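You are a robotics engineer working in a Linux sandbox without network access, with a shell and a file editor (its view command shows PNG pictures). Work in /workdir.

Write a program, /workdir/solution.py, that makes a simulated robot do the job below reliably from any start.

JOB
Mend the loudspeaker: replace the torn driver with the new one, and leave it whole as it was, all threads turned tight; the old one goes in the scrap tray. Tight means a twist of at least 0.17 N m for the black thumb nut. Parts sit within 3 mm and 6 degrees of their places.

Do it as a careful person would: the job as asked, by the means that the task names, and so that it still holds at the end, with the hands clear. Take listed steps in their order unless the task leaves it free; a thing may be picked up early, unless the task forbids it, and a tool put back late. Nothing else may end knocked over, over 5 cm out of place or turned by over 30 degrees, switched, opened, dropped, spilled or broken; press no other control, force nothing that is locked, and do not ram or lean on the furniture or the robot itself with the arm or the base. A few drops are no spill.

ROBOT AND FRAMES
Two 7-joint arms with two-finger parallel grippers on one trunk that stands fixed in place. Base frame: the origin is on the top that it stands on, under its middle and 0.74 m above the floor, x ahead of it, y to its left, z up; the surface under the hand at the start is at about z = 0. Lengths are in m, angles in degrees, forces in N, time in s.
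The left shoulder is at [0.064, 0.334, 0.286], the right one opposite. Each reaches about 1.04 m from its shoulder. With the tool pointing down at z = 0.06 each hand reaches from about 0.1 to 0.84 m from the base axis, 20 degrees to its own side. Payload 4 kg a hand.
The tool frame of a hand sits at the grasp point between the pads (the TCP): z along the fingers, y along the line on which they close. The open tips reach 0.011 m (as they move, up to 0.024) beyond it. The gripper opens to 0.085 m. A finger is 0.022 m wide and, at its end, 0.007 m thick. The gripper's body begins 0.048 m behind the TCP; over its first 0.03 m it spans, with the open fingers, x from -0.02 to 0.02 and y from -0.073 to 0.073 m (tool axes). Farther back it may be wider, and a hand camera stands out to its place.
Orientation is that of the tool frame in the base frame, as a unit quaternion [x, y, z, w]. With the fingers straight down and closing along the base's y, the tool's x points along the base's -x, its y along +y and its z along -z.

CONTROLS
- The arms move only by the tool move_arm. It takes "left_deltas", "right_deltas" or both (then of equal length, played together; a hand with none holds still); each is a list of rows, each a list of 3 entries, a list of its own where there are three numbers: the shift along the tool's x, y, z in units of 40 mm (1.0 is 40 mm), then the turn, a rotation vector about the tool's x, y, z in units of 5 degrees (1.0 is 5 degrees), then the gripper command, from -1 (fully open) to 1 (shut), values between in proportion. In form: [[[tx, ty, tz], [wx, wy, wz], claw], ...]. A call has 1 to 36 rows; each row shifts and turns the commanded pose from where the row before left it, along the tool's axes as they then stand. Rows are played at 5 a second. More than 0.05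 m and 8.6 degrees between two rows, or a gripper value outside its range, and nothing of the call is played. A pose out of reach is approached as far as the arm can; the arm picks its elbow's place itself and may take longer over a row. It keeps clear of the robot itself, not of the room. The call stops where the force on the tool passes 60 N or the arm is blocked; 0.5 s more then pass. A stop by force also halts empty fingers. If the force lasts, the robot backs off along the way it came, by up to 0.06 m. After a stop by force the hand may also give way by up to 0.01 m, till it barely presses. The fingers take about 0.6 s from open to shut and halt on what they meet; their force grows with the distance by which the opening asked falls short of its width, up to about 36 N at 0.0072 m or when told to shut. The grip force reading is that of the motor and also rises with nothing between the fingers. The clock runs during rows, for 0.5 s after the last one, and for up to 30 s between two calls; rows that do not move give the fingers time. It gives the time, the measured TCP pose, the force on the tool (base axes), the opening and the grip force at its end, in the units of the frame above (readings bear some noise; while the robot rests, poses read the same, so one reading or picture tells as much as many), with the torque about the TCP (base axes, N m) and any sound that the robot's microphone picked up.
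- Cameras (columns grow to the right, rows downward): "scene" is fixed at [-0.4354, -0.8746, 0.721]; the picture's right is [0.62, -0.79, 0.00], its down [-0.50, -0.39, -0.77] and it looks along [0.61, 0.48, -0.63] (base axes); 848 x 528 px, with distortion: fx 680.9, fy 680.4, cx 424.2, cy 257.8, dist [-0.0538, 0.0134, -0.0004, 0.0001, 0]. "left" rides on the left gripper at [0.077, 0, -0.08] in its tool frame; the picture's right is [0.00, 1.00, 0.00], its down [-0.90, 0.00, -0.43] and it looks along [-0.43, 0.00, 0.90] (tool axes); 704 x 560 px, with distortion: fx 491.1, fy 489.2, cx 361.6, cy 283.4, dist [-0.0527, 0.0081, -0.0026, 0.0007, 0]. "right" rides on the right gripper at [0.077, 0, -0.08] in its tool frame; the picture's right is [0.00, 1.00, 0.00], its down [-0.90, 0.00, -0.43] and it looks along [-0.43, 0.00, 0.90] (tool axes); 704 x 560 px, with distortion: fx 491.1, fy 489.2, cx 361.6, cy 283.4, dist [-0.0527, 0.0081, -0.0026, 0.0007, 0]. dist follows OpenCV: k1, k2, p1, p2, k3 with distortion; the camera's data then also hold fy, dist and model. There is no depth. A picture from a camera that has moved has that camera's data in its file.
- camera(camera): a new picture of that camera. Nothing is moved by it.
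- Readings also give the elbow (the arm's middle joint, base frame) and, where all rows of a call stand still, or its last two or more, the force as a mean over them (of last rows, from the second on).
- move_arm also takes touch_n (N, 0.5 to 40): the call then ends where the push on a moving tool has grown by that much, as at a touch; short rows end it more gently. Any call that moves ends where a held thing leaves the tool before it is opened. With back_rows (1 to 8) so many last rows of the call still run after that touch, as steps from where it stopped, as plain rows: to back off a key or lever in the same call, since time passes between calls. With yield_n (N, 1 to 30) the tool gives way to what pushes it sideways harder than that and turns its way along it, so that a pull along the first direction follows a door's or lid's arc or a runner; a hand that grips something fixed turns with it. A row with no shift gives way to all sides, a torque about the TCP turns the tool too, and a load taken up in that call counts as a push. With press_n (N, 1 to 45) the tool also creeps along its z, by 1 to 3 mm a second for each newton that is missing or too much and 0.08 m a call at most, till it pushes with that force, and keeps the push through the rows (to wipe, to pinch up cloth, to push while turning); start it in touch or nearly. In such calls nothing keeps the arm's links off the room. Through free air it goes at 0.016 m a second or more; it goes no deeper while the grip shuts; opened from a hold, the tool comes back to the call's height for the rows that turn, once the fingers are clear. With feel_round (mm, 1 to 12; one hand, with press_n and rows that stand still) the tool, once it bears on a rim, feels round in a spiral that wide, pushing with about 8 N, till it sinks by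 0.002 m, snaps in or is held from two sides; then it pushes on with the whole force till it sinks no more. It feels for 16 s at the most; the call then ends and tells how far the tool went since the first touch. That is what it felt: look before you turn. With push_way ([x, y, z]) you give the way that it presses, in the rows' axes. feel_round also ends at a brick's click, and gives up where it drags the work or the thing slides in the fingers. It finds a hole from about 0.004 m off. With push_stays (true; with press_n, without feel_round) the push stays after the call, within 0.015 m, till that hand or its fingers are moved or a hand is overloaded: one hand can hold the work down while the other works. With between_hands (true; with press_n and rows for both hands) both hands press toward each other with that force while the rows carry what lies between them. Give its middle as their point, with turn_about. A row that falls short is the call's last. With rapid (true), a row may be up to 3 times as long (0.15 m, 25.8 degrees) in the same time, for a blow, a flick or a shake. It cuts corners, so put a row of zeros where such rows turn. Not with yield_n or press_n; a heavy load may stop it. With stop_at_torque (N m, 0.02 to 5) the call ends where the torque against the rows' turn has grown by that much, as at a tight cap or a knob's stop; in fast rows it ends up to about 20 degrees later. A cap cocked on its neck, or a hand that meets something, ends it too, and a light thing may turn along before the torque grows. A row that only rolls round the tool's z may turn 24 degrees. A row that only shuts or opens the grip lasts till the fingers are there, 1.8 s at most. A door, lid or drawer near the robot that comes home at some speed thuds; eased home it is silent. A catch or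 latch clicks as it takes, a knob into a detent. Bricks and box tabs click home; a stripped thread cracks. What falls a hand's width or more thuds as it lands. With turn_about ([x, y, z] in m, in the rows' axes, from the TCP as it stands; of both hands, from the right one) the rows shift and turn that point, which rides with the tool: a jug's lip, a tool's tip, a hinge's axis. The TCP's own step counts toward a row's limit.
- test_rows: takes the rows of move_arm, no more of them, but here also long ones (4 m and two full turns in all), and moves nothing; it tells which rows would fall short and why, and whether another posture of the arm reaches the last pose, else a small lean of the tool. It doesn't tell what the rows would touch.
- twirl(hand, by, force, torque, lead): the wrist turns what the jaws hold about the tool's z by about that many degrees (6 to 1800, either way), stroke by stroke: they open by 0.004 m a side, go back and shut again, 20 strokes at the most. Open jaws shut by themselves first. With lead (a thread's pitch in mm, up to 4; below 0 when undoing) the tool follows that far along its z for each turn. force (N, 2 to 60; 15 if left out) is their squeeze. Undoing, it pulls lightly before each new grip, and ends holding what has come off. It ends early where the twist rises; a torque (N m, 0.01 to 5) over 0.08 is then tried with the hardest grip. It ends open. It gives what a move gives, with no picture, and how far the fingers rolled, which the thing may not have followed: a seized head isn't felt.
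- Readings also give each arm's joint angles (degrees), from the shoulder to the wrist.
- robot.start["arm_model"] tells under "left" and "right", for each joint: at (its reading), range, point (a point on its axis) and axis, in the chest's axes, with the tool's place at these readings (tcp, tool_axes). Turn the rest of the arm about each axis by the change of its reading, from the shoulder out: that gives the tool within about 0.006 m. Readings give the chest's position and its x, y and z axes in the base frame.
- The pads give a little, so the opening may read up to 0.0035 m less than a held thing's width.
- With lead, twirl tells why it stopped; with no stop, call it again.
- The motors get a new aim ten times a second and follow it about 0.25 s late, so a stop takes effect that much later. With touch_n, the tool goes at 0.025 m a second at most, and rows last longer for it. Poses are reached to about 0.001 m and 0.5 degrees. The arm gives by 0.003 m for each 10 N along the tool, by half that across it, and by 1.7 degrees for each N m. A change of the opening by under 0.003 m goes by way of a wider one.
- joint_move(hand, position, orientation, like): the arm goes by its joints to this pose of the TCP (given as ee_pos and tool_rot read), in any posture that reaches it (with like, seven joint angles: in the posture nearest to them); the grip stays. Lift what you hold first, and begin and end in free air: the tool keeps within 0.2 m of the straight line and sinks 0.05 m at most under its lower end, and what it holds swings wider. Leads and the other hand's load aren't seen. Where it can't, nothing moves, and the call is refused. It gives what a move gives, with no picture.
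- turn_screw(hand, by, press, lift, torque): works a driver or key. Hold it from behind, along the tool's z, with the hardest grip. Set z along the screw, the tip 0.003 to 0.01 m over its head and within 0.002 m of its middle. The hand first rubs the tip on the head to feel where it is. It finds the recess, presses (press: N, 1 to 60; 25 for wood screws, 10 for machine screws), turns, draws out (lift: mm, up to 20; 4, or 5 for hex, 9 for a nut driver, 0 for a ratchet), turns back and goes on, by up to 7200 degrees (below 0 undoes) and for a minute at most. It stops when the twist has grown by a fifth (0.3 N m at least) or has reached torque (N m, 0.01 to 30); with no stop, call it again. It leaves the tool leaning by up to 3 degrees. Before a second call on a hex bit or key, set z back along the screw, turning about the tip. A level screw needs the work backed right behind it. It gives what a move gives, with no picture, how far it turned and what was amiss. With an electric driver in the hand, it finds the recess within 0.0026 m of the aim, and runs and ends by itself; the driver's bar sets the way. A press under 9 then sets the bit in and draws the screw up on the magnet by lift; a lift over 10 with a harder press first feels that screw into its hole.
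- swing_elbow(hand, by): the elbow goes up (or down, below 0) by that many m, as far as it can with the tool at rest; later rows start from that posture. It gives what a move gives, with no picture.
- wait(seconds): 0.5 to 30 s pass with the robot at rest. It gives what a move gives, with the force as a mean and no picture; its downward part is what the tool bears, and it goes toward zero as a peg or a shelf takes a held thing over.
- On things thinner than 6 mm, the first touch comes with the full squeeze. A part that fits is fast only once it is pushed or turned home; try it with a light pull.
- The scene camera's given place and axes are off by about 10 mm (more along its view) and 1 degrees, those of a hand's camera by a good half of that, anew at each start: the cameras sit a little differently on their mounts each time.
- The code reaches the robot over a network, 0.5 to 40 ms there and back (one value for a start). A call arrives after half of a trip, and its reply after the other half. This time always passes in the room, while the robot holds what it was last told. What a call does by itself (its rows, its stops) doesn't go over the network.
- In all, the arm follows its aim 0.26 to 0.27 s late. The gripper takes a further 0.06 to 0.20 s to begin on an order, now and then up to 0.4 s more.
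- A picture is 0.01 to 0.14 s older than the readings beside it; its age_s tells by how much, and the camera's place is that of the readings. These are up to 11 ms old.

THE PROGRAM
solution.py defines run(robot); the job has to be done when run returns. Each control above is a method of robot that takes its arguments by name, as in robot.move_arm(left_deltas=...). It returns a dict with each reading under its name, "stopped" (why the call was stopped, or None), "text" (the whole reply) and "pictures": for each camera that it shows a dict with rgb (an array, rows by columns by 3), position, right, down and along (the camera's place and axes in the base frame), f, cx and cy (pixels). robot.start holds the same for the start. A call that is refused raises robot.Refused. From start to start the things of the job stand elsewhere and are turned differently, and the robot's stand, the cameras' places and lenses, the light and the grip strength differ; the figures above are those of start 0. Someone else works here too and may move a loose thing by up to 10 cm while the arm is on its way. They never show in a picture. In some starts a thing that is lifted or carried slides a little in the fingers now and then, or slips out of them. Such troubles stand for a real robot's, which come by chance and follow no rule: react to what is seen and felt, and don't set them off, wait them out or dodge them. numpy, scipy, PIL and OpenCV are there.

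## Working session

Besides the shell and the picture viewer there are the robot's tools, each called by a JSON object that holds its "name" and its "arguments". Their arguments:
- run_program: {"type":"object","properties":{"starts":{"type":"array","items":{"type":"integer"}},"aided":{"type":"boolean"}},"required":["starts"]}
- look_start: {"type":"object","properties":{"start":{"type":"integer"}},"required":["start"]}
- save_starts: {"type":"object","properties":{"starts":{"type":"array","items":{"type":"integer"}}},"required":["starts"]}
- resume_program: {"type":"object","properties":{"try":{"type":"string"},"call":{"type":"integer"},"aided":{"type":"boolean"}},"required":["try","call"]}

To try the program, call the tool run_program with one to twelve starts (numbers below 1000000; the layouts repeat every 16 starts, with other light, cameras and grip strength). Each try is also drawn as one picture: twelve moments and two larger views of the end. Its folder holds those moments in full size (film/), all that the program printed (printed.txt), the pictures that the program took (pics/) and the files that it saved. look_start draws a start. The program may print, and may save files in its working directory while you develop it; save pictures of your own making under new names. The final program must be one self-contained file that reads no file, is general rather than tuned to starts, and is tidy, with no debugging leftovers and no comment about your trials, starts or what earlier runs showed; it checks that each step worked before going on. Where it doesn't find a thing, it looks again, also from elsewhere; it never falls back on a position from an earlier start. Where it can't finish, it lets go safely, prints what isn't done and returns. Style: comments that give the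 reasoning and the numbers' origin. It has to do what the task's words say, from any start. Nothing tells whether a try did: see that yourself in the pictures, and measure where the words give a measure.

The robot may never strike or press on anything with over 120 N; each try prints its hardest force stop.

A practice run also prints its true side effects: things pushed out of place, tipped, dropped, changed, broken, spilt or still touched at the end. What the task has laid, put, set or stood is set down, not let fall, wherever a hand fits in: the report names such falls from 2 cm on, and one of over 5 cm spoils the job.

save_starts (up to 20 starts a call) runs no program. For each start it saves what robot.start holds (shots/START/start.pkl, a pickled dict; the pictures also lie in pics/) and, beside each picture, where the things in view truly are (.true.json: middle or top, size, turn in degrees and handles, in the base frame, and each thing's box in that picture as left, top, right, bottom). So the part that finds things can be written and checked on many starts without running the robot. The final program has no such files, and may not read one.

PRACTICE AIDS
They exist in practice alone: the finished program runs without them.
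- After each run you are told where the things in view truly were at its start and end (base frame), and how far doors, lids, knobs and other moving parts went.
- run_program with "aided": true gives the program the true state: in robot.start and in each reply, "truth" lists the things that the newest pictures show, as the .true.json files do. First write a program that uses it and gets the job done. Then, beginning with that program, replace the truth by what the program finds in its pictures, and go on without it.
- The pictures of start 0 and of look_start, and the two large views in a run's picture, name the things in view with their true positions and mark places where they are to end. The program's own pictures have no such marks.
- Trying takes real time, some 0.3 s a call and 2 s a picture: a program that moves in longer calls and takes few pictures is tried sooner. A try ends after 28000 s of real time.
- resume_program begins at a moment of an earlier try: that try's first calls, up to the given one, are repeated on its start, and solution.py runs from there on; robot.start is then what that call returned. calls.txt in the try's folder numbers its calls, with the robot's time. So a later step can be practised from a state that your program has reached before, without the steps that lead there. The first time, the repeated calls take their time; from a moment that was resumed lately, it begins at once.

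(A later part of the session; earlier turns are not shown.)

```bash
cd /workdir; tail -qn1 runs/0{06,07,08,09,10,11}*/log.txt; cat runs/006*/log.txt | sed 's/right joints allow.*\]//'
```

```text
real 92.87354469299316 1797871287.295122
real 97.86849164962769 1797871285.974097
real 97.2927234172821 1797871306.413037
real 94.78143405914307 1797871284.3875391
real 94.95666766166687 1797871311.8112912
real 97.13078951835632 1797871286.0531182
   like [-31.  16.   0.  88.  -0.  75.  31.]
1 t 10.3 p [ 0.4197 -0.5503  0.3003] yaw 0.0 z [0.    0.002] f [ 0.3 -0.7 -0.5] tq [ 0.03 -0.01 -0.01] w 0.0849 ff 0.2 q [-32  16   0  88   0  75  32] 
jump t 10.3 [-0.3 -0.3  0.3] [0.11 0.   0.  ]
still t 11.0 [-0.3 -0.2  0.1] [0.11 0.   0.  ]
move 0.03 [10.9 25.9 10.4] t 11.7 [-0.2  0.4  0.7] [0. 0. 0.]
     still t 12.4 [-0.2  0.2  0.5] [0.11 0.   0.  ]
move 0.03 [-23.7  16.5   8.1] t 13.2 [0.  0.7 0.2] [ 0.   -0.11  0.  ]
     still t 13.9 [0.2 0.3 0.3] [0.11 0.   0.  ]
move 0.03 [-18.5  20.   12.6] t 14.6 [ 0.5 -0.3  0.1] [ 0.   -0.11  0.  ]
     still t 15.4 [ 0.7 -0.7 -0.1] [0.11 0.   0.  ]
move 0.005 [2.4 0.2 4.4] t 16.1 [ 0.5 -0.3 -0.3] [0.11 0.   0.  ]
     still t 16.8 [ 0.5 -0.4 -0.5] [0.11 0.   0.  ]
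move 0.005 [-4.1 -0.9 -2.7] t 17.6 [ 0.7 -0.1 -0.1] [ 0.11  0.   -0.11]
     still t 18.3 [ 0.8  0.1 -0. ] [0.11 0.   0.  ]
move 0.005 [ 4.5  0.3 -2.2] t 19.0 [ 0.7  0.1 -0.2] [0.11 0.11 0.  ]
     still t 19.7 [ 0.6 -0.1 -0.1] [0.11 0.   0.  ]
move 0.001 [-0.9 -0.3  0. ] t 20.5 [ 0.7 -0.4 -0. ] [0.11 0.   0.  ]
     still t 21.2 [ 0.7 -0.3 -0. ] [0.11 0.   0.  ]
move 0.001 [-0.2  0.8  0.6] t 21.9 [ 0.1 -0.4 -0.7] [0.11 0.   0.  ]
     still t 22.6 [ 0.1 -0.4 -0.7] [0.11 0.   0.  ]
move 0.001 [-0.8 -0.6 -0.1] t 23.4 [ 0.1 -0.3 -0.4] [0.11 0.   0.  ]
     still t 24.1 [-0.  -0.2 -0.3] [0.11 0.   0.  ]
move 0.0004 [-0.3  0.2  0.2] t 24.8 [ 0.3 -0.4 -0.6] [0.11 0.   0.  ]
     still t 25.6 [ 0.3 -0.4 -0.6] [0.11 0.   0.  ]
move 0.0004 [ 0.3 -0.2 -0.1] t 26.3 [ 0.1 -0.2 -0.5] [0.11 0.   0.  ]
     still t 27.0 [-0.  -0.2 -0.5] [0.11 0.   0.  ]
move 0.0004 [0.4 0.1 0.1] t 27.8 [-0.4 -0.3 -0.6] [0.11 0.   0.  ]
     still t 28.5 [-0.4 -0.3 -0.6] [0.11 0.   0.  ]
move 0.03 [ -8.9 -28.5   2.9] t 29.2 [-0.  -0.2  0.6] [0.23 0.   0.  ]
     still t 29.9 [-0.   0.1  0.4] [0.11 0.   0.  ]
move t 30.9 [-1.1 -0.1  0.3] [0.11 0.   0.  ]
   fix t 31.6 [ 0.7 -0.1  0.3] [0.11 0.   0.  ]
   fix t 32.3 [ 0.6 -0.1 -0.7] [0.11 0.   0.  ]
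   fix t 33.0 [0.3 0.5 0.5] [-0.34 -0.34 -0.11]
move t 34.0 [-0.6 -0.2  0.3] [-0.23 -0.23 -0.11]
   fix t 34.7 [0.5 0.9 0.4] [-0.23  0.46  0.  ]
   fix t 35.4 [ 0.  -0.9 -0.7] [0.11 0.11 0.  ]
   fix t 36.2 [0.1 0.7 0.5] [ 0.11 -0.46 -0.11]
move t 37.1 [0.4 0.7 0.1] [ 0.11 -0.34  0.  ]
   fix t 37.8 [-0.2  0.3  0.3] [-0.23  0.11  0.  ]
   fix t 38.5 [-0.2  0.1  0.1] [ 0.11 -0.34  0.  ]
   fix t 39.3 [-0.1  0.2  0.3] [0.11 0.34 0.  ]
8 120 42.8 [-19.  15.  23.  94.  -6.  72. -77.] [ 0.3867 -0.5712  0.287 ]
8 -120 46.3 [-33.  15.   4.  93.  -1.  72.  38.] [ 0.387  -0.5707  0.2867]
8 -120 49.9 [-50.  16. -17.  92.   5.  72. 152.] [ 0.3871 -0.5707  0.287 ]
8 120 53.4 [-34.  15.   3.  93.  -1.  72.  38.] [ 0.3863 -0.5711  0.2871]
11 110 55.9 [-20.  15.  21.  94.  -6.  73. -68.] [ 0.387  -0.5711  0.2875]
11 -110 58.5 [-33.  15.   4.  93.  -1.  72.  38.] [ 0.3865 -0.5708  0.2873]
11 -110 61.0 [-49.  16. -16.  93.   5.  72. 142.] [ 0.3866 -0.571   0.2867]
11 110 63.5 [-34.  15.   3.  93.  -1.  72.  37.] [ 0.387  -0.5706  0.2871]
14 112 65.7 [ 12.  25.  71.  94. -24.  78. -49.] [ 0.3862 -0.5713  0.2871]
14 -112 67.8 [-47.  16. -14.  93.   4.  72.  32.] [ 0.3865 -0.5713  0.2873]
14 -112 70.0 [-82.  32. -74.  92.  31.  80. 118.] [ 0.3869 -0.5709  0.2869]
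14 112 72.1 [-36.  15.   0.  93.  -0.  72.  37.] [ 0.3864 -0.5711  0.2875]
17 119 74.4 [ 14.  28.  77.  95. -27.  79. -53.] [ 0.3874 -0.5703  0.2867]
17 -119 76.7 [-53.  16. -22.  92.   6.  72.  30.] [ 0.3873 -0.571   0.2869]
17 -119 78.9 [-84.  35. -80.  92.  35.  83. 121.] [ 0.387  -0.5715  0.2873]
17 119 81.1 [-23.  15.  18.  93.  -5.  73.  42.] [ 0.3866 -0.5702  0.2869]
   like [63. 32.  0. 53.  0. 95. 27.]
8 120 90.8 [ 51.  34. -27.  52.  15.  96. 138.] [ 0.3001 -0.1496  0.36  ]
8 -120 94.3 [62. 32. -3. 53.  2. 95. 25.] [ 0.2999 -0.1505  0.3605]
8 -120 97.8 [ 73.  32.  22.  54. -12.  96. -86.] [ 0.2999 -0.15    0.3599]
8 120 101.4 [62. 32. -2. 53.  2. 95. 26.] [ 0.3001 -0.1499  0.3598]
11 110 104.0 [ 52.  34. -25.  52.  14.  96. 128.] [ 0.3006 -0.1496  0.3596]
11 -110 106.5 [63. 32. -1. 52.  0. 95. 26.] [ 0.2998 -0.1505  0.3604]
11 -110 109.0 [ 72.  32.  20.  54. -10.  95. -77.] [ 0.3002 -0.1495  0.3592]
11 110 111.5 [62. 32. -3. 53.  2. 95. 26.] [ 0.2998 -0.1499  0.36  ]
14 112 113.9 [ 51.  34. -28.  53.  15.  96. 130.] [ 0.3006 -0.1499  0.3596]
14 -112 116.2 [ 73.  33.  21.  53. -11.  96.  34.] [ 0.3005 -0.1502  0.3598]
14 -112 118.6 [ 84.  36.  46.  54. -25.  98. -70.] [ 0.2994 -0.15    0.3597]
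14 112 120.8 [ 53.  34. -23.  52.  13.  96.  19.] [ 0.2999 -0.1501  0.3599]
{'stopped': None, 'text': 'left hand would fall short: row 10, 11, 12, 13, 14 (row 10: joint 6, 7 at its end (1 is at the shoulder); short by 0.002 m and 16.0 degrees; another posture of the arm reaches the last pose)', 'left hand would fall short': 'row 10, 11, 12, 13, 14 (row 10: joint 6, 7 at its end (1 is at the shoulder); short by 0.002 m and 16.0 degrees; another posture of the arm reaches the last pose)', 'pictures': {}}
   like [ 63.  42.   0.  46.   0.  92. -63.]
[ 0.33   -0.4547  0.4553]
   like [-56.  26.   0.  79. -40. 128. -43.]
 t 131.5 p [ 0.3299 -0.4544  0.4552] yaw -90.1 z [-0.004  0.901] f [ 0.  -0.9 -0.4] tq [ 0.   -0.01  0.02] w 0.0849 ff 0.0 q [-82  32 -45  78 -31 118 -61] 
 t 125.6 p [ 0.3301 -0.1997  0.2999] yaw -0.2 z [-0.004  0.002] f [ 0.3 -0.7  0.3] tq [-0.01  0.   -0.01] w 0.0853 ff 0.2 q [ 62  42  -1  46   0  92 -63] 
 t 134.5 p [ 0.33   -0.1997  0.3   ] yaw -89.9 z [ 0.003 -0.006] f [-0.1 -0.9  0.3] tq [-0.02  0.02  0.01] w 0.0853 ff 0.1 q [ 56  43 -19  46  13  92  21] left joints allow a turn about the tool's z of: [170.0, -210.0]
real 92.87354469299316 1797871287.295122
   like [-31.  16.   0.  88.  -0.  75.  31.]
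1 t 9.8 p [ 0.4198 -0.5501  0.3001] yaw -0.1 z [-0.002 -0.002] f [-0.5  0.8  0.9] tq [-0.01  0.01 -0.03] w 0.0851 ff 0.0 q [-31  16   0  88   0  75  31] 
jump t 9.8 [-0.2 -0.1  0.1] [-0.11  0.11 -0.11]
still t 10.5 [-0.2 -0.1  0.2] [-0.11  0.11 -0.11]
move 0.03 [10.9 25.9 10.4] t 11.3 [-0.3  0.8 -0. ] [-0.23  0.11 -0.11]
     still t 12.0 [-0.4  0.7 -0. ] [-0.11  0.11 -0.11]
move 0.03 [-23.7  16.5   8.1] t 12.8 [-0.1  0.4  0.7] [-0.23  0.   -0.11]
     still t 13.5 [0.2 0.1 0.5] [-0.11  0.11 -0.11]
move 0.03 [-18.5  20.   12.6] t 14.2 [-0.6  1.1  0.8] [-0.23  0.   -0.11]
     still t 15.0 [-0.5  0.7  0.7] [-0.11  0.11 -0.11]
move 0.005 [2.4 0.2 4.4] t 15.8 [-0.1  0.9  0.6] [-0.11  0.11 -0.11]
     still t 16.5 [-0.1  0.8  0.3] [-0.11  0.11 -0.11]
move 0.005 [-4.1 -0.9 -2.7] t 17.2 [-0.4  0.1  0.5] [-0.11  0.11 -0.11]
     still t 18.0 [-0.5  0.1  0.4] [-0.11  0.11 -0.11]
move 0.005 [ 4.5  0.3 -2.2] t 18.8 [-0.5  0.1  0.5] [-0.11  0.11 -0.11]
     still t 19.5 [-0.6 -0.   0.6] [-0.11  0.11 -0.11]
move 0.001 [-0.9 -0.3  0. ] t 20.2 [-0.7  0.4  0.7] [-0.11  0.11 -0.11]
     still t 21.0 [-0.7  0.4  0.7] [-0.11  0.11 -0.11]
move 0.001 [-0.2  0.8  0.6] t 21.7 [-0.5 -0.4  0.1] [-0.11  0.11 -0.11]
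     still t 22.5 [-0.5 -0.4  0.1] [-0.11  0.11 -0.11]
move 0.001 [-0.8 -0.6 -0.1] t 23.2 [0.3 0.2 0.1] [-0.11  0.11 -0.11]
     still t 24.0 [0.3 0.2 0.1] [-0.11  0.11 -0.11]
move 0.0004 [-0.3  0.2  0.2] t 24.7 [ 0.6  0.  -0.1] [-0.11  0.11 -0.11]
     still t 25.5 [ 0.6  0.  -0.1] [-0.11  0.11 -0.11]
move 0.0004 [ 0.3 -0.2 -0.1] t 26.2 [0.3 0.2 0. ] [-0.11  0.11 -0.11]
     still t 27.0 [0.3 0.2 0. ] [-0.11  0.11 -0.11]
move 0.0004 [0.4 0.1 0.1] t 27.7 [-0.1  0.1 -0.1] [-0.11  0.11 -0.11]
     still t 28.5 [-0.1  0.1 -0.1] [-0.11  0.11 -0.11]
move 0.03 [ -8.9 -28.5   2.9] t 29.2 [-0.   0.5  1. ] [ 0.    0.11 -0.11]
     still t 30.0 [0.1 0.7 0.8] [-0.11  0.11 -0.11]
move t 30.9 [0.2 0.1 0.3] [ 0.    0.11 -0.23]
   fix t 31.7 [ 0.2  0.2 -0.5] [-0.11  0.11  0.34]
   fix t 32.4 [-0.2 -0.1  0.7] [-0.11 -0.46 -0.11]
   fix t 33.2 [ 0.2  0.3 -0.5] [-0.11  0.11 -0.11]
move t 34.1 [-1.4 -0.4 -0.8] [0.34 0.11 0.  ]
   fix t 34.9 [0.8 0.1 0.3] [-0.11  0.11  0.  ]
   fix t 35.6 [0.6 0.1 0.4] [-0.11  0.11  0.  ]
   fix t 36.4 [-0.3 -0.2 -0.7] [-0.11  0.11  0.  ]
move t 37.3 [-0.1 -0.4 -1.2] [ 0.11 -0.11  0.  ]
   fix t 38.1 [-0.1  0.8 -0.1] [ 0.11 -0.11  0.  ]
   fix t 38.8 [-0.2 -0.3 -0.2] [ 0.11 -0.11  0.  ]
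   fix t 39.6 [0.  0.  0.7] [-0.34  0.46  0.  ]
8 120 43.1 [-19.  15.  23.  94.  -6.  73. -77.] [ 0.3871 -0.5708  0.2885]
8 -120 46.7 [-33.  14.   4.  93.  -1.  72.  38.] [ 0.3864 -0.5702  0.2882]
8 -120 50.2 [-50.  16. -18.  93.   5.  72. 151.] [ 0.3869 -0.5706  0.2882]
8 120 53.8 [-34.  14.   3.  93.  -0.  72.  37.] [ 0.387  -0.5701  0.2879]
11 110 56.3 [-20.  15.  21.  94.  -5.  73. -68.] [ 0.3871 -0.5703  0.2884]
11 -110 59.0 [-33.  15.   4.  93.  -1.  73.  37.] [ 0.3868 -0.5703  0.2885]
11 -110 61.5 [-46.  15. -13.  93.   4.  73. 142.] [ 0.3863 -0.5704  0.2885]
11 110 64.1 [-35.  15.   2.  93.  -0.  73.  37.] [ 0.3871 -0.5703  0.2883]
14 112 66.3 [ 13.  25.  72.  95. -24.  78. -50.] [ 0.3868 -0.5703  0.288 ]
14 -112 68.4 [-47.  15. -14.  92.   5.  73.  32.] [ 0.3871 -0.5708  0.2884]
14 -112 70.6 [-82.  31. -73.  92.  30.  80. 118.] [ 0.3868 -0.5701  0.2881]
14 112 72.8 [-36.  15.   0.  93.   0.  72.  36.] [ 0.3868 -0.5695  0.2877]
17 119 75.0 [ 14.  27.  76.  95. -27.  79. -54.] [ 0.3877 -0.5701  0.2881]
17 -119 77.2 [-52.  16. -21.  92.   6.  73.  30.] [ 0.3867 -0.571   0.288 ]
17 -119 79.5 [-84.  35. -80.  92.  35.  83. 120.] [ 0.3869 -0.5704  0.2878]
17 119 81.7 [-22.  15.  18.  93.  -5.  73.  41.] [ 0.3865 -0.5703  0.2883]
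   like [63. 32.  0. 53.  0. 95. 27.]
8 120 90.9 [ 51.  35. -28.  52.  16.  96. 137.] [ 0.3002 -0.15    0.3605]
8 -120 94.5 [62. 32. -3. 53.  1. 95. 26.] [ 0.3003 -0.1502  0.3601]
8 -120 98.0 [ 74.  32.  22.  54. -12.  96. -86.] [ 0.3001 -0.1499  0.361 ]
8 120 101.6 [62. 32. -2. 53.  1. 95. 26.] [ 0.3001 -0.1501  0.3599]
11 110 104.1 [ 52.  34. -25.  52.  14.  96. 128.] [ 0.2997 -0.15    0.3603]
11 -110 106.7 [62. 32. -3. 52.  2. 95. 26.] [ 0.3002 -0.1505  0.3603]
11 -110 109.2 [ 72.  32.  20.  54. -11.  96. -77.] [ 0.2999 -0.1501  0.36  ]
11 110 111.8 [62. 32. -3. 53.  2. 95. 26.] [ 0.2999 -0.1499  0.3602]
14 112 114.2 [ 51.  34. -28.  52.  15.  96. 129.] [ 0.2998 -0.1498  0.3598]
14 -112 116.5 [ 73.  32.  21.  54. -11.  96.  34.] [ 0.3003 -0.1494  0.3598]
14 -112 118.9 [ 84.  35.  46.  54. -25.  98. -70.] [ 0.2993 -0.1504  0.3592]
14 112 121.1 [ 53.  34. -23.  52.  13.  96.  19.] [ 0.3003 -0.1498  0.3599]
{'stopped': None, 'text': 'left hand would fall short: row 10, 11, 12, 13, 14 (row 10: joint 6, 7 at its end (1 is at the shoulder); short by 0.002 m and 16.0 degrees; another posture of the arm reaches the last pose)', 'left hand would fall short': 'row 10, 11, 12, 13, 14 (row 10: joint 6, 7 at its end (1 is at the shoulder); short by 0.002 m and 16.0 degrees; another posture of the arm reaches the last pose)', 'pictures': {}}
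   like [ 63.  42.   0.  46.   0.  92. -63.]
[ 0.33   -0.4547  0.4553]
   like [-56.  26.   0.  79. -40. 128. -43.]
 t 131.9 p [ 0.33   -0.4546  0.4556] yaw -90.0 z [-0.003  0.902] f [0.  0.2 0.1] tq [ 0.01 -0.02  0.  ] w 0.0851 ff 0.1 q [-82  32 -45  77 -31 118 -61] 
 t 126.0 p [ 0.33   -0.1999  0.3002] yaw -0.0 z [0.004 0.004] f [ 1.1 -0.7  0.2] tq [-0.01  0.01  0.03] w 0.0851 ff 0.1 q [ 62  42  -1  46   1  92 -64] 
 t 134.9 p [ 0.3299 -0.2002  0.3001] yaw -90.2 z [-0.004 -0.004] f [ 0.2 -0.9 -0.6] tq [ 0.03  0.05 -0.02] w 0.0851 ff 0.0 q [ 56  43 -19  46  13  92  21] left joints allow a turn about the tool's z of: [170.0, -210.0]
real 97.86849164962769 1797871285.974097
   like [-31.  16.   0.  88.  -0.  75.  31.]
1 t 10.1 p [ 0.4202 -0.5499  0.3   ] yaw -0.2 z [ 0.004 -0.   ] f [-0.8  0.5  0.4] tq [-0.06  0.   -0.06] w 0.0852 ff 0.1 q [-30  16   2  89  -1  75  32] 
jump t 10.1 [0.2 0.1 0. ] [ 0.   -0.23 -0.23]
still t 10.8 [0.2 0.1 0.2] [ 0.   -0.23 -0.23]
move 0.03 [10.9 25.9 10.4] t 11.6 [-0.2 -0.7  0.1] [-0.11 -0.23 -0.23]
     still t 12.3 [-0.1 -1.1 -0.2] [ 0.   -0.23 -0.23]
move 0.03 [-23.7  16.5   8.1] t 13.1 [-0.5 -0.9 -1.2] [-0.11 -0.34 -0.11]
     still t 13.8 [-0.5 -1.1 -1.3] [ 0.   -0.23 -0.23]
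move 0.03 [-18.5  20.   12.6] t 14.6 [-0.5 -0.3 -0. ] [-0.11 -0.34 -0.23]
     still t 15.3 [-0.1 -0.7 -0.1] [ 0.   -0.23 -0.23]
move 0.005 [2.4 0.2 4.4] t 16.1 [-0.9  0.4 -0.2] [-0.11 -0.23 -0.23]
     still t 16.8 [-0.9  0.2 -0.3] [ 0.   -0.23 -0.23]
move 0.005 [-4.1 -0.9 -2.7] t 17.5 [-0.1 -0.1  0.2] [ 0.   -0.23 -0.23]
     still t 18.3 [-0.1  0.1  0.2] [ 0.   -0.23 -0.23]
move 0.005 [ 4.5  0.3 -2.2] t 19.0 [-0.1 -0.1  0.3] [ 0.   -0.23 -0.23]
     still t 19.8 [-0.1 -0.2  0.2] [ 0.   -0.23 -0.23]
move 0.001 [-0.9 -0.3  0. ] t 20.5 [0.8 0.1 0.2] [ 0.   -0.23 -0.23]
     still t 21.2 [0.8 0.1 0.2] [ 0.   -0.23 -0.23]
move 0.001 [-0.2  0.8  0.6] t 22.0 [ 0.2  0.1 -0.5] [ 0.   -0.23 -0.23]
     still t 22.8 [ 0.2  0.1 -0.5] [ 0.   -0.23 -0.23]
move 0.001 [-0.8 -0.6 -0.1] t 23.5 [ 0.4 -0.   0.9] [ 0.   -0.23 -0.23]
     still t 24.2 [0.4 0.1 0.9] [ 0.   -0.23 -0.23]
move 0.0004 [-0.3  0.2  0.2] t 25.0 [0.1 0.9 0.2] [ 0.   -0.23 -0.23]
     still t 25.7 [0.1 0.9 0.2] [ 0.   -0.23 -0.23]
move 0.0004 [ 0.3 -0.2 -0.1] t 26.5 [-0.2  1.   0.3] [ 0.   -0.23 -0.23]
     still t 27.2 [-0.2  1.1  0.3] [ 0.   -0.23 -0.23]
move 0.0004 [0.4 0.1 0.1] t 27.9 [ 0.  -0.   0.3] [ 0.   -0.23 -0.23]
     still t 28.7 [0.  0.1 0.3] [ 0.   -0.23 -0.23]
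move 0.03 [ -8.9 -28.5   2.9] t 29.4 [-1.2  0.1  0.5] [ 0.   -0.23 -0.23]
     still t 30.2 [-1.1  0.1  0.5] [ 0.   -0.23 -0.23]
move t 31.1 [-0.1 -0.1  0.1] [ 0.   -0.23 -0.23]
   fix t 31.9 [-0.7 -0.3  0.4] [0.   0.23 0.11]
   fix t 32.6 [-0.1  0.6 -0.4] [0.   0.23 0.11]
   fix t 33.4 [ 0.9 -1.1 -0.6] [ 0.34 -0.23  0.11]
move t 34.3 [ 0.3 -1.6 -1.5] [ 0.34 -0.23  0.11]
   fix t 35.0 [0.2 0.5 0.8] [-0.34 -0.11  0.11]
   fix t 35.8 [0.1 0.5 0.9] [ 0.    0.23 -0.34]
   fix t 36.5 [ 0.5  0.5 -0.5] [0.   0.23 0.11]
move t 37.5 [-0.1 -0.1 -1.3] [ 0.11 -0.34  0.11]
   fix t 38.2 [ 0.2  0.  -0.3] [-0.34  0.11  0.11]
   fix t 39.0 [ 0.4 -0.1  0.9] [0.46 0.   0.11]
   fix t 39.7 [-0.4  0.7 -0.1] [-0.23  0.11  0.11]
8 120 43.2 [-19.  14.  22.  94.  -6.  72. -78.] [ 0.3864 -0.5691  0.2874]
8 -120 46.8 [-34.  14.   4.  94.  -1.  72.  37.] [ 0.386  -0.5702  0.2878]
8 -120 50.3 [-48.  15. -15.  93.   4.  72. 152.] [ 0.3859 -0.5698  0.2875]
8 120 53.9 [-33.  14.   5.  94.  -1.  72.  37.] [ 0.3864 -0.5699  0.2869]
11 110 56.4 [-21.  14.  20.  94.  -5.  72. -69.] [ 0.3858 -0.5692  0.2874]
11 -110 59.0 [-34.  14.   3.  93.  -1.  72.  37.] [ 0.3859 -0.5698  0.2881]
11 -110 61.5 [-47.  15. -14.  93.   4.  72. 142.] [ 0.3863 -0.5694  0.2878]
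11 110 64.0 [-33.  15.   4.  93.  -1.  72.  37.] [ 0.387  -0.5698  0.2876]
< truncated lines 216-286 >
...x t 39.3 [ 0.1 -0.3 -0.1] [ 0.    0.   -0.23]
8 120 42.8 [-20.  15.  22.  94.  -6.  73. -77.] [ 0.3881 -0.5703  0.288 ]
8 -120 46.3 [-34.  15.   3.  93.  -1.  72.  37.] [ 0.3876 -0.5697  0.2874]
8 -120 49.9 [-48.  15. -15.  93.   4.  72. 153.] [ 0.3878 -0.5701  0.2884]
8 120 53.4 [-33.  14.   5.  93.  -1.  72.  38.] [ 0.3863 -0.5712  0.2885]
11 110 56.0 [-21.  15.  20.  94.  -5.  72. -68.] [ 0.3868 -0.5697  0.2878]
11 -110 58.5 [-34.  15.   3.  93.  -1.  72.  37.] [ 0.3872 -0.5701  0.2878]
11 -110 61.0 [-48.  16. -14.  92.   4.  73. 143.] [ 0.3879 -0.5713  0.2881]
11 110 63.6 [-33.  15.   4.  93.  -1.  72.  38.] [ 0.3876 -0.5698  0.2876]
14 112 65.9 [ 12.  25.  71.  95. -24.  78. -49.] [ 0.3878 -0.5702  0.2871]
14 -112 68.1 [-46.  15. -13.  93.   4.  72.  33.] [ 0.3878 -0.5707  0.2881]
14 -112 70.3 [-82.  31. -72.  92.  30.  80. 119.] [ 0.3881 -0.5703  0.2882]
14 112 72.4 [-32.  15.   6.  93.  -2.  72.  38.] [ 0.3876 -0.5697  0.2872]
17 119 74.7 [ 15.  28.  78.  95. -28.  80. -53.] [ 0.388  -0.5698  0.2884]
17 -119 76.8 [-51.  16. -20.  92.   5.  73.  31.] [ 0.3874 -0.5706  0.2883]
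17 -119 79.3 [-83.  34. -77.  91.  33.  82. 123.] [ 0.3881 -0.5708  0.2876]
17 119 81.5 [-21.  15.  20.  94.  -6.  72.  42.] [ 0.3874 -0.5693  0.2875]
   like [63. 32.  0. 53.  0. 95. 27.]
8 120 91.4 [ 52.  34. -27.  52.  15.  96. 138.] [ 0.2992 -0.1493  0.3599]
8 -120 94.9 [62. 32. -3. 53.  2. 95. 26.] [ 0.2997 -0.1496  0.3598]
8 -120 98.5 [ 74.  32.  22.  54. -12.  95. -86.] [ 0.2988 -0.1496  0.3597]
8 120 102.0 [62. 32. -2. 53.  2. 95. 26.] [ 0.3002 -0.15    0.361 ]
11 110 104.5 [ 52.  34. -25.  52.  14.  96. 129.] [ 0.3002 -0.1502  0.36  ]
11 -110 107.1 [62. 32. -3. 53.  2. 95. 26.] [ 0.3    -0.1495  0.3607]
11 -110 109.7 [ 72.  32.  20.  53. -11.  96. -77.] [ 0.3004 -0.1502  0.3603]
11 110 112.3 [62. 32. -3. 53.  2. 95. 26.] [ 0.3004 -0.1501  0.3604]
14 112 114.7 [ 51.  34. -28.  52.  15.  96. 129.] [ 0.3005 -0.1503  0.3599]
14 -112 117.0 [ 73.  33.  21.  54. -11.  96.  34.] [ 0.2999 -0.1494  0.3596]
14 -112 119.3 [ 84.  36.  48.  54. -26.  99. -69.] [ 0.3002 -0.1499  0.3603]
14 112 121.6 [ 52.  34. -25.  52.  14.  96.  18.] [ 0.2997 -0.1512  0.36  ]
{'stopped': None, 'text': 'left hand would fall short: row 10, 11, 12, 13, 14 (row 10: joint 6, 7 at its end (1 is at the shoulder); short by 0.002 m and 16.0 degrees; another posture of the arm reaches the last pose)', 'left hand would fall short': 'row 10, 11, 12, 13, 14 (row 10: joint 6, 7 at its end (1 is at the shoulder); short by 0.002 m and 16.0 degrees; another posture of the arm reaches the last pose)', 'pictures': {}}
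   like [ 63.  42.   0.  46.   0.  92. -63.]
[ 0.33   -0.4547  0.4553]
   like [-56.  26.   0.  79. -40. 128. -43.]
 t 132.3 p [ 0.3298 -0.455   0.4549] yaw -89.8 z [-0.001  0.904] f [-0.4 -0.4  0.7] tq [-0.03  0.01 -0.01] w 0.0853 ff 0.0 q [-82  32 -45  78 -31 118 -61] 
 t 126.4 p [ 0.3301 -0.2004  0.3001] yaw 0.2 z [0. 0.] f [ 0.1 -0.4 -0.7] tq [-0.04  0.01 -0.03] w 0.085 ff 0.0 q [ 63  42   0  46   0  92 -63] 
 t 135.3 p [ 0.3304 -0.1995  0.3003] yaw -90.2 z [ 0.003 -0.   ] f [ 0.2  0.2 -0.9] tq [ 0.    0.02 -0.03] w 0.085 ff 0.0 q [ 56  43 -18  46  12  92  21] left joints allow a turn about the tool's z of: [170.0, -210.0]
real 94.78143405914307 1797871284.3875391
   like [-31.  16.   0.  88.  -0.  75.  31.]
1 t 9.1 p [ 0.4198 -0.5499  0.3001] yaw -0.1 z [-0.002  0.002] f [-0.1 -0.3 -0.3] tq [-0.05 -0.01  0.  ] w 0.0852 ff 0.1 q [-33  16  -2  88   0  75  31] 
jump t 9.1 [-0.2  0.1  0.1] [ 0.11  0.11 -0.11]
still t 9.8 [-0.2  0.   0. ] [ 0.11  0.11 -0.11]
move 0.03 [10.9 25.9 10.4] t 10.5 [ 1.7  1.7 -1.1] [ 0.    0.11 -0.23]
     still t 11.3 [ 1.8  1.8 -1.3] [ 0.11  0.11 -0.11]
move 0.03 [-23.7  16.5   8.1] t 12.0 [ 1.3  0.6 -0.6] [ 0.    0.   -0.11]
     still t 12.8 [ 1.4  0.4 -0.8] [ 0.11  0.11 -0.11]
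move 0.03 [-18.5  20.   12.6] t 13.5 [1.2 1.9 0.8] [ 0.    0.   -0.11]
     still t 14.3 [1.4 1.5 0.6] [ 0.11  0.11 -0.11]
move 0.005 [2.4 0.2 4.4] t 15.0 [1.1 1.1 0.5] [ 0.11  0.11 -0.11]
     still t 15.8 [1.2 1.1 0.4] [ 0.11  0.11 -0.11]
move 0.005 [-4.1 -0.9 -2.7] t 16.5 [ 0.5 -0.   0.4] [ 0.11  0.11 -0.11]
     still t 17.2 [0.5 0.1 0.5] [ 0.11  0.11 -0.11]
move 0.005 [ 4.5  0.3 -2.2] t 18.0 [0.6 1.2 0.5] [ 0.11  0.23 -0.11]
     still t 18.7 [0.5 1.2 0.7] [ 0.11  0.11 -0.11]
move 0.001 [-0.9 -0.3  0. ] t 19.5 [0.8 0.6 0.5] [ 0.11  0.11 -0.11]
     still t 20.2 [0.8 0.7 0.6] [ 0.11  0.11 -0.11]
move 0.001 [-0.2  0.8  0.6] t 21.0 [0.1 0.8 1.1] [ 0.11  0.11 -0.11]
     still t 21.7 [0.1 0.7 1. ] [ 0.11  0.11 -0.11]
move 0.001 [-0.8 -0.6 -0.1] t 22.5 [0.2 0.6 0.7] [ 0.11  0.11 -0.11]
     still t 23.2 [0.2 0.7 0.8] [ 0.11  0.11 -0.11]
move 0.0004 [-0.3  0.2  0.2] t 23.9 [0.5 0.5 0.5] [ 0.11  0.11 -0.11]
     still t 24.7 [0.4 0.5 1.7] [ 0.11  0.11 -0.11]
move 0.0004 [ 0.3 -0.2 -0.1] t 25.4 [0.3 0.6 1. ] [ 0.11  0.11 -0.11]
     still t 26.2 [0.3 0.6 1. ] [ 0.11  0.11 -0.11]
move 0.0004 [0.4 0.1 0.1] t 26.9 [-0.1  0.5  0.9] [ 0.11  0.11 -0.11]
     still t 27.7 [-0.1  0.5  0.9] [ 0.11  0.11 -0.11]
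move 0.03 [ -8.9 -28.5   2.9] t 28.4 [0.6 0.6 2.5] [ 0.23  0.11 -0.11]
     still t 29.2 [1.5 1.1 2.3] [ 0.11  0.11 -0.11]
move t 30.1 [ 0.7 -0.5  0.7] [ 0.11  0.11 -0.11]
   fix t 30.9 [ 0.3  0.2 -1.2] [ 0.11  0.11 -0.11]
   fix t 31.6 [-0.7 -0.3  1.1] [-0.34 -0.23  0.34]
   fix t 32.3 [-0.4 -0.1 -0.2] [ 0.11  0.11 -0.11]
move t 33.3 [-1.  -0.5  1.5] [ 0.11  0.11 -0.11]
   fix t 34.0 [ 0.3  0.4 -1.2] [ 0.11  0.11 -0.11]
   fix t 34.8 [ 0.9 -0.3  0.1] [-0.23 -0.23 -0.11]
   fix t 35.5 [-0.7 -0.1  0.2] [0.11 0.11 0.34]
move t 36.5 [-0.7  1.4  1.2] [0.11 0.23 0.34]
   fix t 37.2 [ 0.8 -0.1  0.2] [-0.34 -0.23 -0.11]
   fix t 38.0 [-0.2 -0.6 -1. ] [ 0.11  0.23 -0.11]
   fix t 38.7 [-1.1  0.   0.1] [ 0.34 -0.23 -0.11]
8 120 42.2 [-20.  15.  21.  94.  -6.  72. -77.] [ 0.3861 -0.5701  0.2855]
8 -120 45.8 [-35.  14.   3.  94.  -1.  72.  38.] [ 0.3857 -0.5694  0.2861]
8 -120 49.3 [-49.  16. -16.  93.   4.  72. 152.] [ 0.3859 -0.5711  0.2864]
8 120 52.9 [-34.  15.   4.  93.  -1.  72.  38.] [ 0.3865 -0.5705  0.2855]
11 110 55.4 [-20.  15.  22.  94.  -6.  72. -67.] [ 0.3864 -0.5698  0.2861]
11 -110 58.0 [-35.  14.   2.  94.  -1.  72.  38.] [ 0.3852 -0.5698  0.286 ]
11 -110 60.5 [-48.  15. -15.  93.   4.  72. 143.] [ 0.386  -0.5703  0.2858]
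11 110 63.1 [-34.  14.   4.  94.  -1.  72.  38.] [ 0.3862 -0.5696  0.2854]
14 112 65.2 [ 12.  25.  72.  95. -24.  78. -49.] [ 0.3858 -0.5698  0.2861]
14 -112 67.4 [-48.  15. -14.  93.   4.  72.  33.] [ 0.3851 -0.5702  0.2869]
14 -112 69.6 [-83.  32. -74.  92.  30.  80. 118.] [ 0.3857 -0.5704  0.2866]
14 112 71.7 [-34.  15.   4.  94.  -2.  72.  38.] [ 0.3864 -0.5703  0.2855]
17 119 74.0 [ 14.  27.  76.  96. -27.  79. -53.] [ 0.3867 -0.5697  0.2857]
17 -119 76.2 [-53.  16. -22.  93.   6.  72.  31.] [ 0.3866 -0.5706  0.285 ]
17 -119 78.5 [-84.  35. -80.  92.  35.  82. 121.] [ 0.3858 -0.5698  0.2863]
17 119 80.7 [-23.  15.  18.  94.  -5.  72.  42.] [ 0.3867 -0.5689  0.2861]
   like [63. 32.  0. 53.  0. 95. 27.]
8 120 90.0 [ 51.  34. -28.  52.  16.  96. 137.] [ 0.2998 -0.15    0.3611]
8 -120 93.5 [62. 32. -3. 53.  2. 95. 26.] [ 0.3    -0.1503  0.3602]
8 -120 97.1 [ 74.  32.  22.  54. -12.  96. -86.] [ 0.2987 -0.1494  0.3596]
8 120 100.6 [62. 32. -3. 53.  2. 95. 26.] [ 0.2996 -0.1495  0.3604]
11 110 103.2 [ 52.  34. -25.  52.  14.  96. 128.] [ 0.3001 -0.1496  0.3605]
11 -110 105.7 [62. 32. -2. 53.  1. 95. 26.] [ 0.2998 -0.1505  0.3604]
11 -110 108.2 [ 73.  32.  21.  54. -11.  95. -76.] [ 0.3003 -0.1505  0.3593]
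11 110 110.8 [62. 32. -3. 53.  2. 95. 26.] [ 0.3001 -0.1506  0.3608]
14 112 113.2 [ 51.  35. -28.  52.  16.  96. 129.] [ 0.3    -0.1505  0.3598]
14 -112 115.7 [ 74.  32.  22.  54. -12.  95.  34.] [ 0.2992 -0.1496  0.3594]
14 -112 118.0 [ 84.  36.  48.  54. -26.  99. -69.] [ 0.2993 -0.1511  0.36  ]
14 112 120.3 [ 52.  34. -25.  52.  14.  96.  18.] [ 0.2992 -0.1498  0.3603]
{'stopped': None, 'text': 'left hand would fall short: row 10, 11, 12, 13, 14 (row 10: joint 6, 7 at its end (1 is at the shoulder); short by 0.002 m and 16.0 degrees; another posture of the arm reaches the last pose)', 'left hand would fall short': 'row 10, 11, 12, 13, 14 (row 10: joint 6, 7 at its end (1 is at the shoulder); short by 0.002 m and 16.0 degrees; another posture of the arm reaches the last pose)', 'pictures': {}}
   like [ 63.  42.   0.  46.   0.  92. -63.]
[ 0.33   -0.4547  0.4553]
   like [-56.  26.   0.  79. -40. 128. -43.]
 t 131.0 p [ 0.3299 -0.4545  0.4553] yaw -89.8 z [-0.001  0.902] f [-0.3 -0.9  0.5] tq [-0.03  0.04 -0.03] w 0.0852 ff 0.0 q [-82  32 -45  78 -31 118 -61] 
 t 125.1 p [ 0.3301 -0.1998  0.2996] yaw 0.1 z [-0.004 -0.002] f [-0.3  0.2  0.3] tq [-0.02  0.01  0.01] w 0.0856 ff 0.1 q [ 63  42   0  46   0  92 -63] 
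 t 134.0 p [ 0.3314 -0.1995  0.2998] yaw -90.0 z [0.003 0.003] f [0.2 0.1 0.1] tq [ 0.02 -0.01 -0.01] w 0.0856 ff 0.0 q [ 56  43 -18  46  12  93  21] left joints allow a turn about the tool's z of: [170.0, -210.0]
real 94.95666766166687 1797871311.8112912
   like [-31.  16.   0.  88.  -0.  75.  31.]
1 t 9.6 p [ 0.4196 -0.5498  0.3002] yaw 0.0 z [0.002 0.   ] f [0.  0.5 0.4] tq [0.03 0.02 0.01] w 0.0853 ff 0.1 q [-32  16   0  89   0  75  32] 
jump t 9.6 [-0.4  0.2  0.2] [ 0.   -0.11  0.  ]
still t 10.4 [-0.4  0.2  0.4] [ 0.   -0.11  0.  ]
move 0.03 [10.9 25.9 10.4] t 11.1 [-0.2  1.6 -0.1] [-0.11 -0.11  0.11]
     still t 11.9 [-0.1  1.2 -0.3] [ 0.   -0.11  0.  ]
move 0.03 [-23.7  16.5   8.1] t 12.6 [-0.7  0.5 -0.2] [-0.11 -0.23  0.  ]
     still t 13.4 [-0.5  0.3 -0.3] [ 0.   -0.11  0.  ]
move 0.03 [-18.5  20.   12.6] t 14.1 [-0.6  1.9 -1. ] [-0.11 -0.11  0.  ]
     still t 14.9 [-0.7  1.6 -0.7] [ 0.   -0.11  0.  ]
move 0.005 [2.4 0.2 4.4] t 15.6 [ 0.   0.9 -0.4] [ 0.   -0.11  0.  ]
     still t 16.4 [ 0.   0.8 -0.5] [ 0.   -0.11  0.  ]
move 0.005 [-4.1 -0.9 -2.7] t 17.1 [ 0.3  0.5 -0. ] [ 0.   -0.11  0.  ]
     still t 17.8 [0.3 0.6 0.1] [ 0.   -0.11  0.  ]
move 0.005 [ 4.5  0.3 -2.2] t 18.6 [-0.   0.7  0.7] [ 0.   -0.11  0.  ]
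     still t 19.3 [-0.   0.7  0.5] [ 0.   -0.11  0.  ]
move 0.001 [-0.9 -0.3  0. ] t 20.1 [ 0.2 -0.   0.7] [ 0.   -0.11  0.  ]
     still t 20.8 [0.3 0.1 0.7] [ 0.   -0.11  0.  ]
move 0.001 [-0.2  0.8  0.6] t 21.6 [-0.4 -0.1 -0. ] [ 0.   -0.11  0.  ]
     still t 22.3 [-0.4 -0.1 -0. ] [ 0.   -0.11  0.  ]
move 0.001 [-0.8 -0.6 -0.1] t 23.1 [-0.1 -0.5  0. ] [ 0.   -0.11  0.  ]
     still t 23.8 [-0.  -0.4  0. ] [ 0.   -0.11  0.  ]
move 0.0004 [-0.3  0.2  0.2] t 24.6 [ 0.3 -0.6 -0.2] [ 0.   -0.11  0.  ]
     still t 25.3 [ 0.3 -0.6 -0.2] [ 0.   -0.11  0.  ]
move 0.0004 [ 0.3 -0.2 -0.1] t 26.1 [ 0.7  0.5 -0.2] [ 0.   -0.11  0.  ]
     still t 26.8 [ 0.6  0.4 -0.2] [ 0.   -0.11  0.  ]
move 0.0004 [0.4 0.1 0.1] t 27.5 [ 0.2  0.3 -0.3] [ 0.   -0.11  0.  ]
     still t 28.3 [ 0.2  0.3 -0.3] [ 0.   -0.11  0.  ]
move 0.03 [ -8.9 -28.5   2.9] t 29.0 [ 0.4 -0.9  0.2] [ 0.11 -0.11  0.11]
     still t 29.8 [-0.  -0.9  0.5] [ 0.   -0.11  0.  ]
move t 30.7 [-0.3 -0.9  0.7] [ 0.   -0.11  0.  ]
   fix t 31.5 [ 0.3  0.4 -0.3] [ 0.   -0.11  0.  ]
   fix t 32.2 [-0.2  0.6 -0.2] [ 0.   -0.11  0.  ]
   fix t 33.0 [0.5 0.4 0.4] [0.23 0.46 0.  ]
move t 33.9 [-0.1 -0.5  0.6] [0.34 0.34 0.  ]
   fix t 34.7 [ 1.2 -0.3 -0.7] [-0.34  0.11  0.  ]
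   fix t 35.4 [-0.8  0.2  0.6] [ 0.   -0.11  0.  ]
   fix t 36.1 [ 0.  -0.  -0.7] [ 0.   -0.11  0.  ]
move t 37.1 [-0.4  1.1 -0.1] [ 0.   -0.11  0.  ]
   fix t 37.9 [ 0.2 -0.3  0. ] [ 0.   -0.11  0.  ]
   fix t 38.6 [ 0.3 -0.2  0. ] [ 0.   -0.11  0.  ]
   fix t 39.4 [-0.5  0.  -0.9] [0.23 0.34 0.  ]
8 120 42.9 [-19.  15.  23.  94.  -6.  72. -78.] [ 0.3861 -0.5705  0.286 ]
8 -120 46.4 [-33.  14.   4.  93.  -1.  72.  38.] [ 0.3864 -0.5701  0.2864]
8 -120 50.0 [-50.  16. -17.  92.   5.  73. 152.] [ 0.3873 -0.5703  0.2868]
8 120 53.5 [-34.  15.   3.  93.  -1.  72.  37.] [ 0.3864 -0.5707  0.2869]
11 110 56.2 [-20.  15.  21.  94.  -6.  73. -68.] [ 0.3861 -0.5707  0.2868]
11 -110 58.8 [-33.  14.   4.  93.  -1.  72.  38.] [ 0.3862 -0.5705  0.2872]
11 -110 61.5 [-48.  16. -16.  93.   5.  72. 142.] [ 0.3862 -0.5699  0.2867]
11 110 64.1 [-34.  15.   3.  93.  -0.  72.  37.] [ 0.3862 -0.5699  0.2864]
14 112 66.2 [ 13.  25.  72.  95. -24.  78. -49.] [ 0.3863 -0.5696  0.2874]
14 -112 68.4 [-48.  16. -14.  93.   4.  72.  32.] [ 0.3858 -0.5713  0.2859]
14 -112 70.6 [-83.  32. -74.  92.  31.  80. 118.] [ 0.3862 -0.5711  0.2862]
14 112 72.8 [-35.  15.   2.  93.  -0.  72.  36.] [ 0.3872 -0.5709  0.2867]
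17 119 75.0 [ 13.  26.  74.  95. -25.  79. -55.] [ 0.3867 -0.5703  0.2871]
17 -119 77.2 [-54.  16. -24.  92.   7.  73.  30.] [ 0.3866 -0.5705  0.2866]
17 -119 79.5 [-83.  34. -77.  91.  33.  82. 122.] [ 0.3863 -0.5705  0.287 ]
17 119 81.6 [-21.  15.  20.  94.  -5.  73.  42.] [ 0.3871 -0.5703  0.2864]
   like [63. 32.  0. 53.  0. 95. 27.]
8 120 91.5 [ 51.  34. -28.  52.  15.  96. 137.] [ 0.2997 -0.1503  0.3594]
8 -120 95.0 [62. 32. -2. 53.  1. 95. 26.] [ 0.2992 -0.1506  0.3598]
8 -120 98.6 [ 74.  33.  23.  54. -12.  96. -86.] [ 0.2995 -0.15    0.3599]
8 120 102.9 [62. 32. -2. 53.  1. 95. 26.] [ 0.2998 -0.1499  0.36  ]
11 110 106.2 [ 52.  34. -24.  52.  13.  96. 128.] [ 0.2991 -0.151   0.36  ]
11 -110 108.8 [62. 32. -3. 53.  2. 95. 26.] [ 0.2997 -0.15    0.3603]
11 -110 111.3 [ 73.  32.  20.  54. -11.  95. -77.] [ 0.2996 -0.1496  0.3603]
11 110 113.9 [62. 32. -2. 53.  2. 95. 26.] [ 0.2997 -0.15    0.3598]
14 112 116.2 [ 51.  35. -27.  52.  15.  96. 130.] [ 0.3003 -0.1495  0.3601]
14 -112 118.6 [ 73.  32.  22.  53. -12.  96.  34.] [ 0.3    -0.1503  0.3599]
14 -112 121.0 [ 84.  36.  46.  54. -25.  98. -70.] [ 0.3001 -0.1507  0.3597]
14 112 123.2 [ 53.  34. -23.  52.  13.  96.  19.] [ 0.2998 -0.1501  0.3599]
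{'stopped': None, 'text': 'left hand would fall short: row 10, 11, 12, 13, 14 (row 10: joint 6, 7 at its end (1 is at the shoulder); short by 0.002 m and 16.0 degrees; another posture of the arm reaches the last pose)', 'left hand would fall short': 'row 10, 11, 12, 13, 14 (row 10: joint 6, 7 at its end (1 is at the shoulder); short by 0.002 m and 16.0 degrees; another posture of the arm reaches the last pose)', 'pictures': {}}
   like [ 63.  42.   0.  46.   0.  92. -63.]
[ 0.33   -0.4547  0.4553]
   like [-56.  26.   0.  79. -40. 128. -43.]
 t 134.0 p [ 0.3302 -0.4544  0.455 ] yaw -90.3 z [-0.004  0.903] f [ 1.2 -0.6 -0.8] tq [ 0.01 -0.04  0.  ] w 0.0853 ff 0.0 q [-82  32 -45  78 -31 118 -62] 
 t 128.0 p [ 0.3295 -0.2     0.3002] yaw -0.0 z [0.002 0.002] f [0.  0.2 0.3] tq [-0.01 -0.01  0.01] w 0.0853 ff 0.1 q [ 62  42  -1  46   1  92 -63] 
 t 136.9 p [ 0.3292 -0.2003  0.3007] yaw -90.2 z [0.    0.003] f [-0.1  0.2  0.1] tq [0.01 0.   0.01] w 0.0853 ff 0.0 q [ 56  43 -19  46  13  93  21] left joints allow a turn about the tool's z of: [170.0, -210.0]
real 97.13078951835632 1797871286.0531182tail: cannot open 'runs/007*/log.txt' for reading: No such file or directory
tail: cannot open 'runs/008*/log.txt' for reading: No such file or directory
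tail: cannot open 'runs/009*/log.txt' for reading: No such file or directory
tail: cannot open 'runs/010*/log.txt' for reading: No such file or directory
tail: cannot open 'runs/011*/log.txt' for reading: No such file or directory
```

```bash
cd /workdir/runs/006_start14/pics; ls | grep right.png; python3 - <<'EOF'
import cv2,json,glob,numpy as np
fs=sorted(glob.glob('*_right.png'))[1:]
out=[]
for f in fs:
    c=json.load(open(f[:-3]+'json')); im=cv2.imread(f)
    # resample onto the plane y=-0.2: x 0.20..0.46, z 0.27..0.62 at 2 px/mm
    X,Z=np.meshgrid(np.arange(0.20,0.46,0.0005),np.arange(0.66,0.26,-0.0005))
    P=np.stack([X,np.full_like(X,-0.2),Z],-1)-c['position']
    d=P@np.array(c['along']);x=P@np.array(c['right'])/d;y=P@np.array(c['down'])/d
    r2=x*x+y*y;k=1+c['dist'][0]*r2+c['dist'][1]*r2*r2
    o=cv2.remap(im,(x*k*c['f']+c['cx']).astype('f4'),(y*k*c['fy']+c['cy']).astype('f4'),1)
    o=(255*(o/255.)**0.6).astype('u1')
    for xx in np.arange(-0.12,0.121,0.02): u=int((xx+0.13)*2000);cv2.line(o,(u,0),(u,800),(0,255,255) if abs(xx)>1e-6 else (0,0,255),1)
    for zz in np.arange(-0.02,0.36,0.02): v=int((0.36-zz)*2000);cv2.line(o,(0,v),(520,v),(0,255,255),1);cv2.putText(o,'%d'%round(zz*1000),(0,v),0,0.4,(0,0,255))
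    out.append(o)
cv2.imwrite('/workdir/pics/a.png',np.hstack(out))
EOF
```

```text
000_right.png
092_right.png
095_right.png
097_right.png
```

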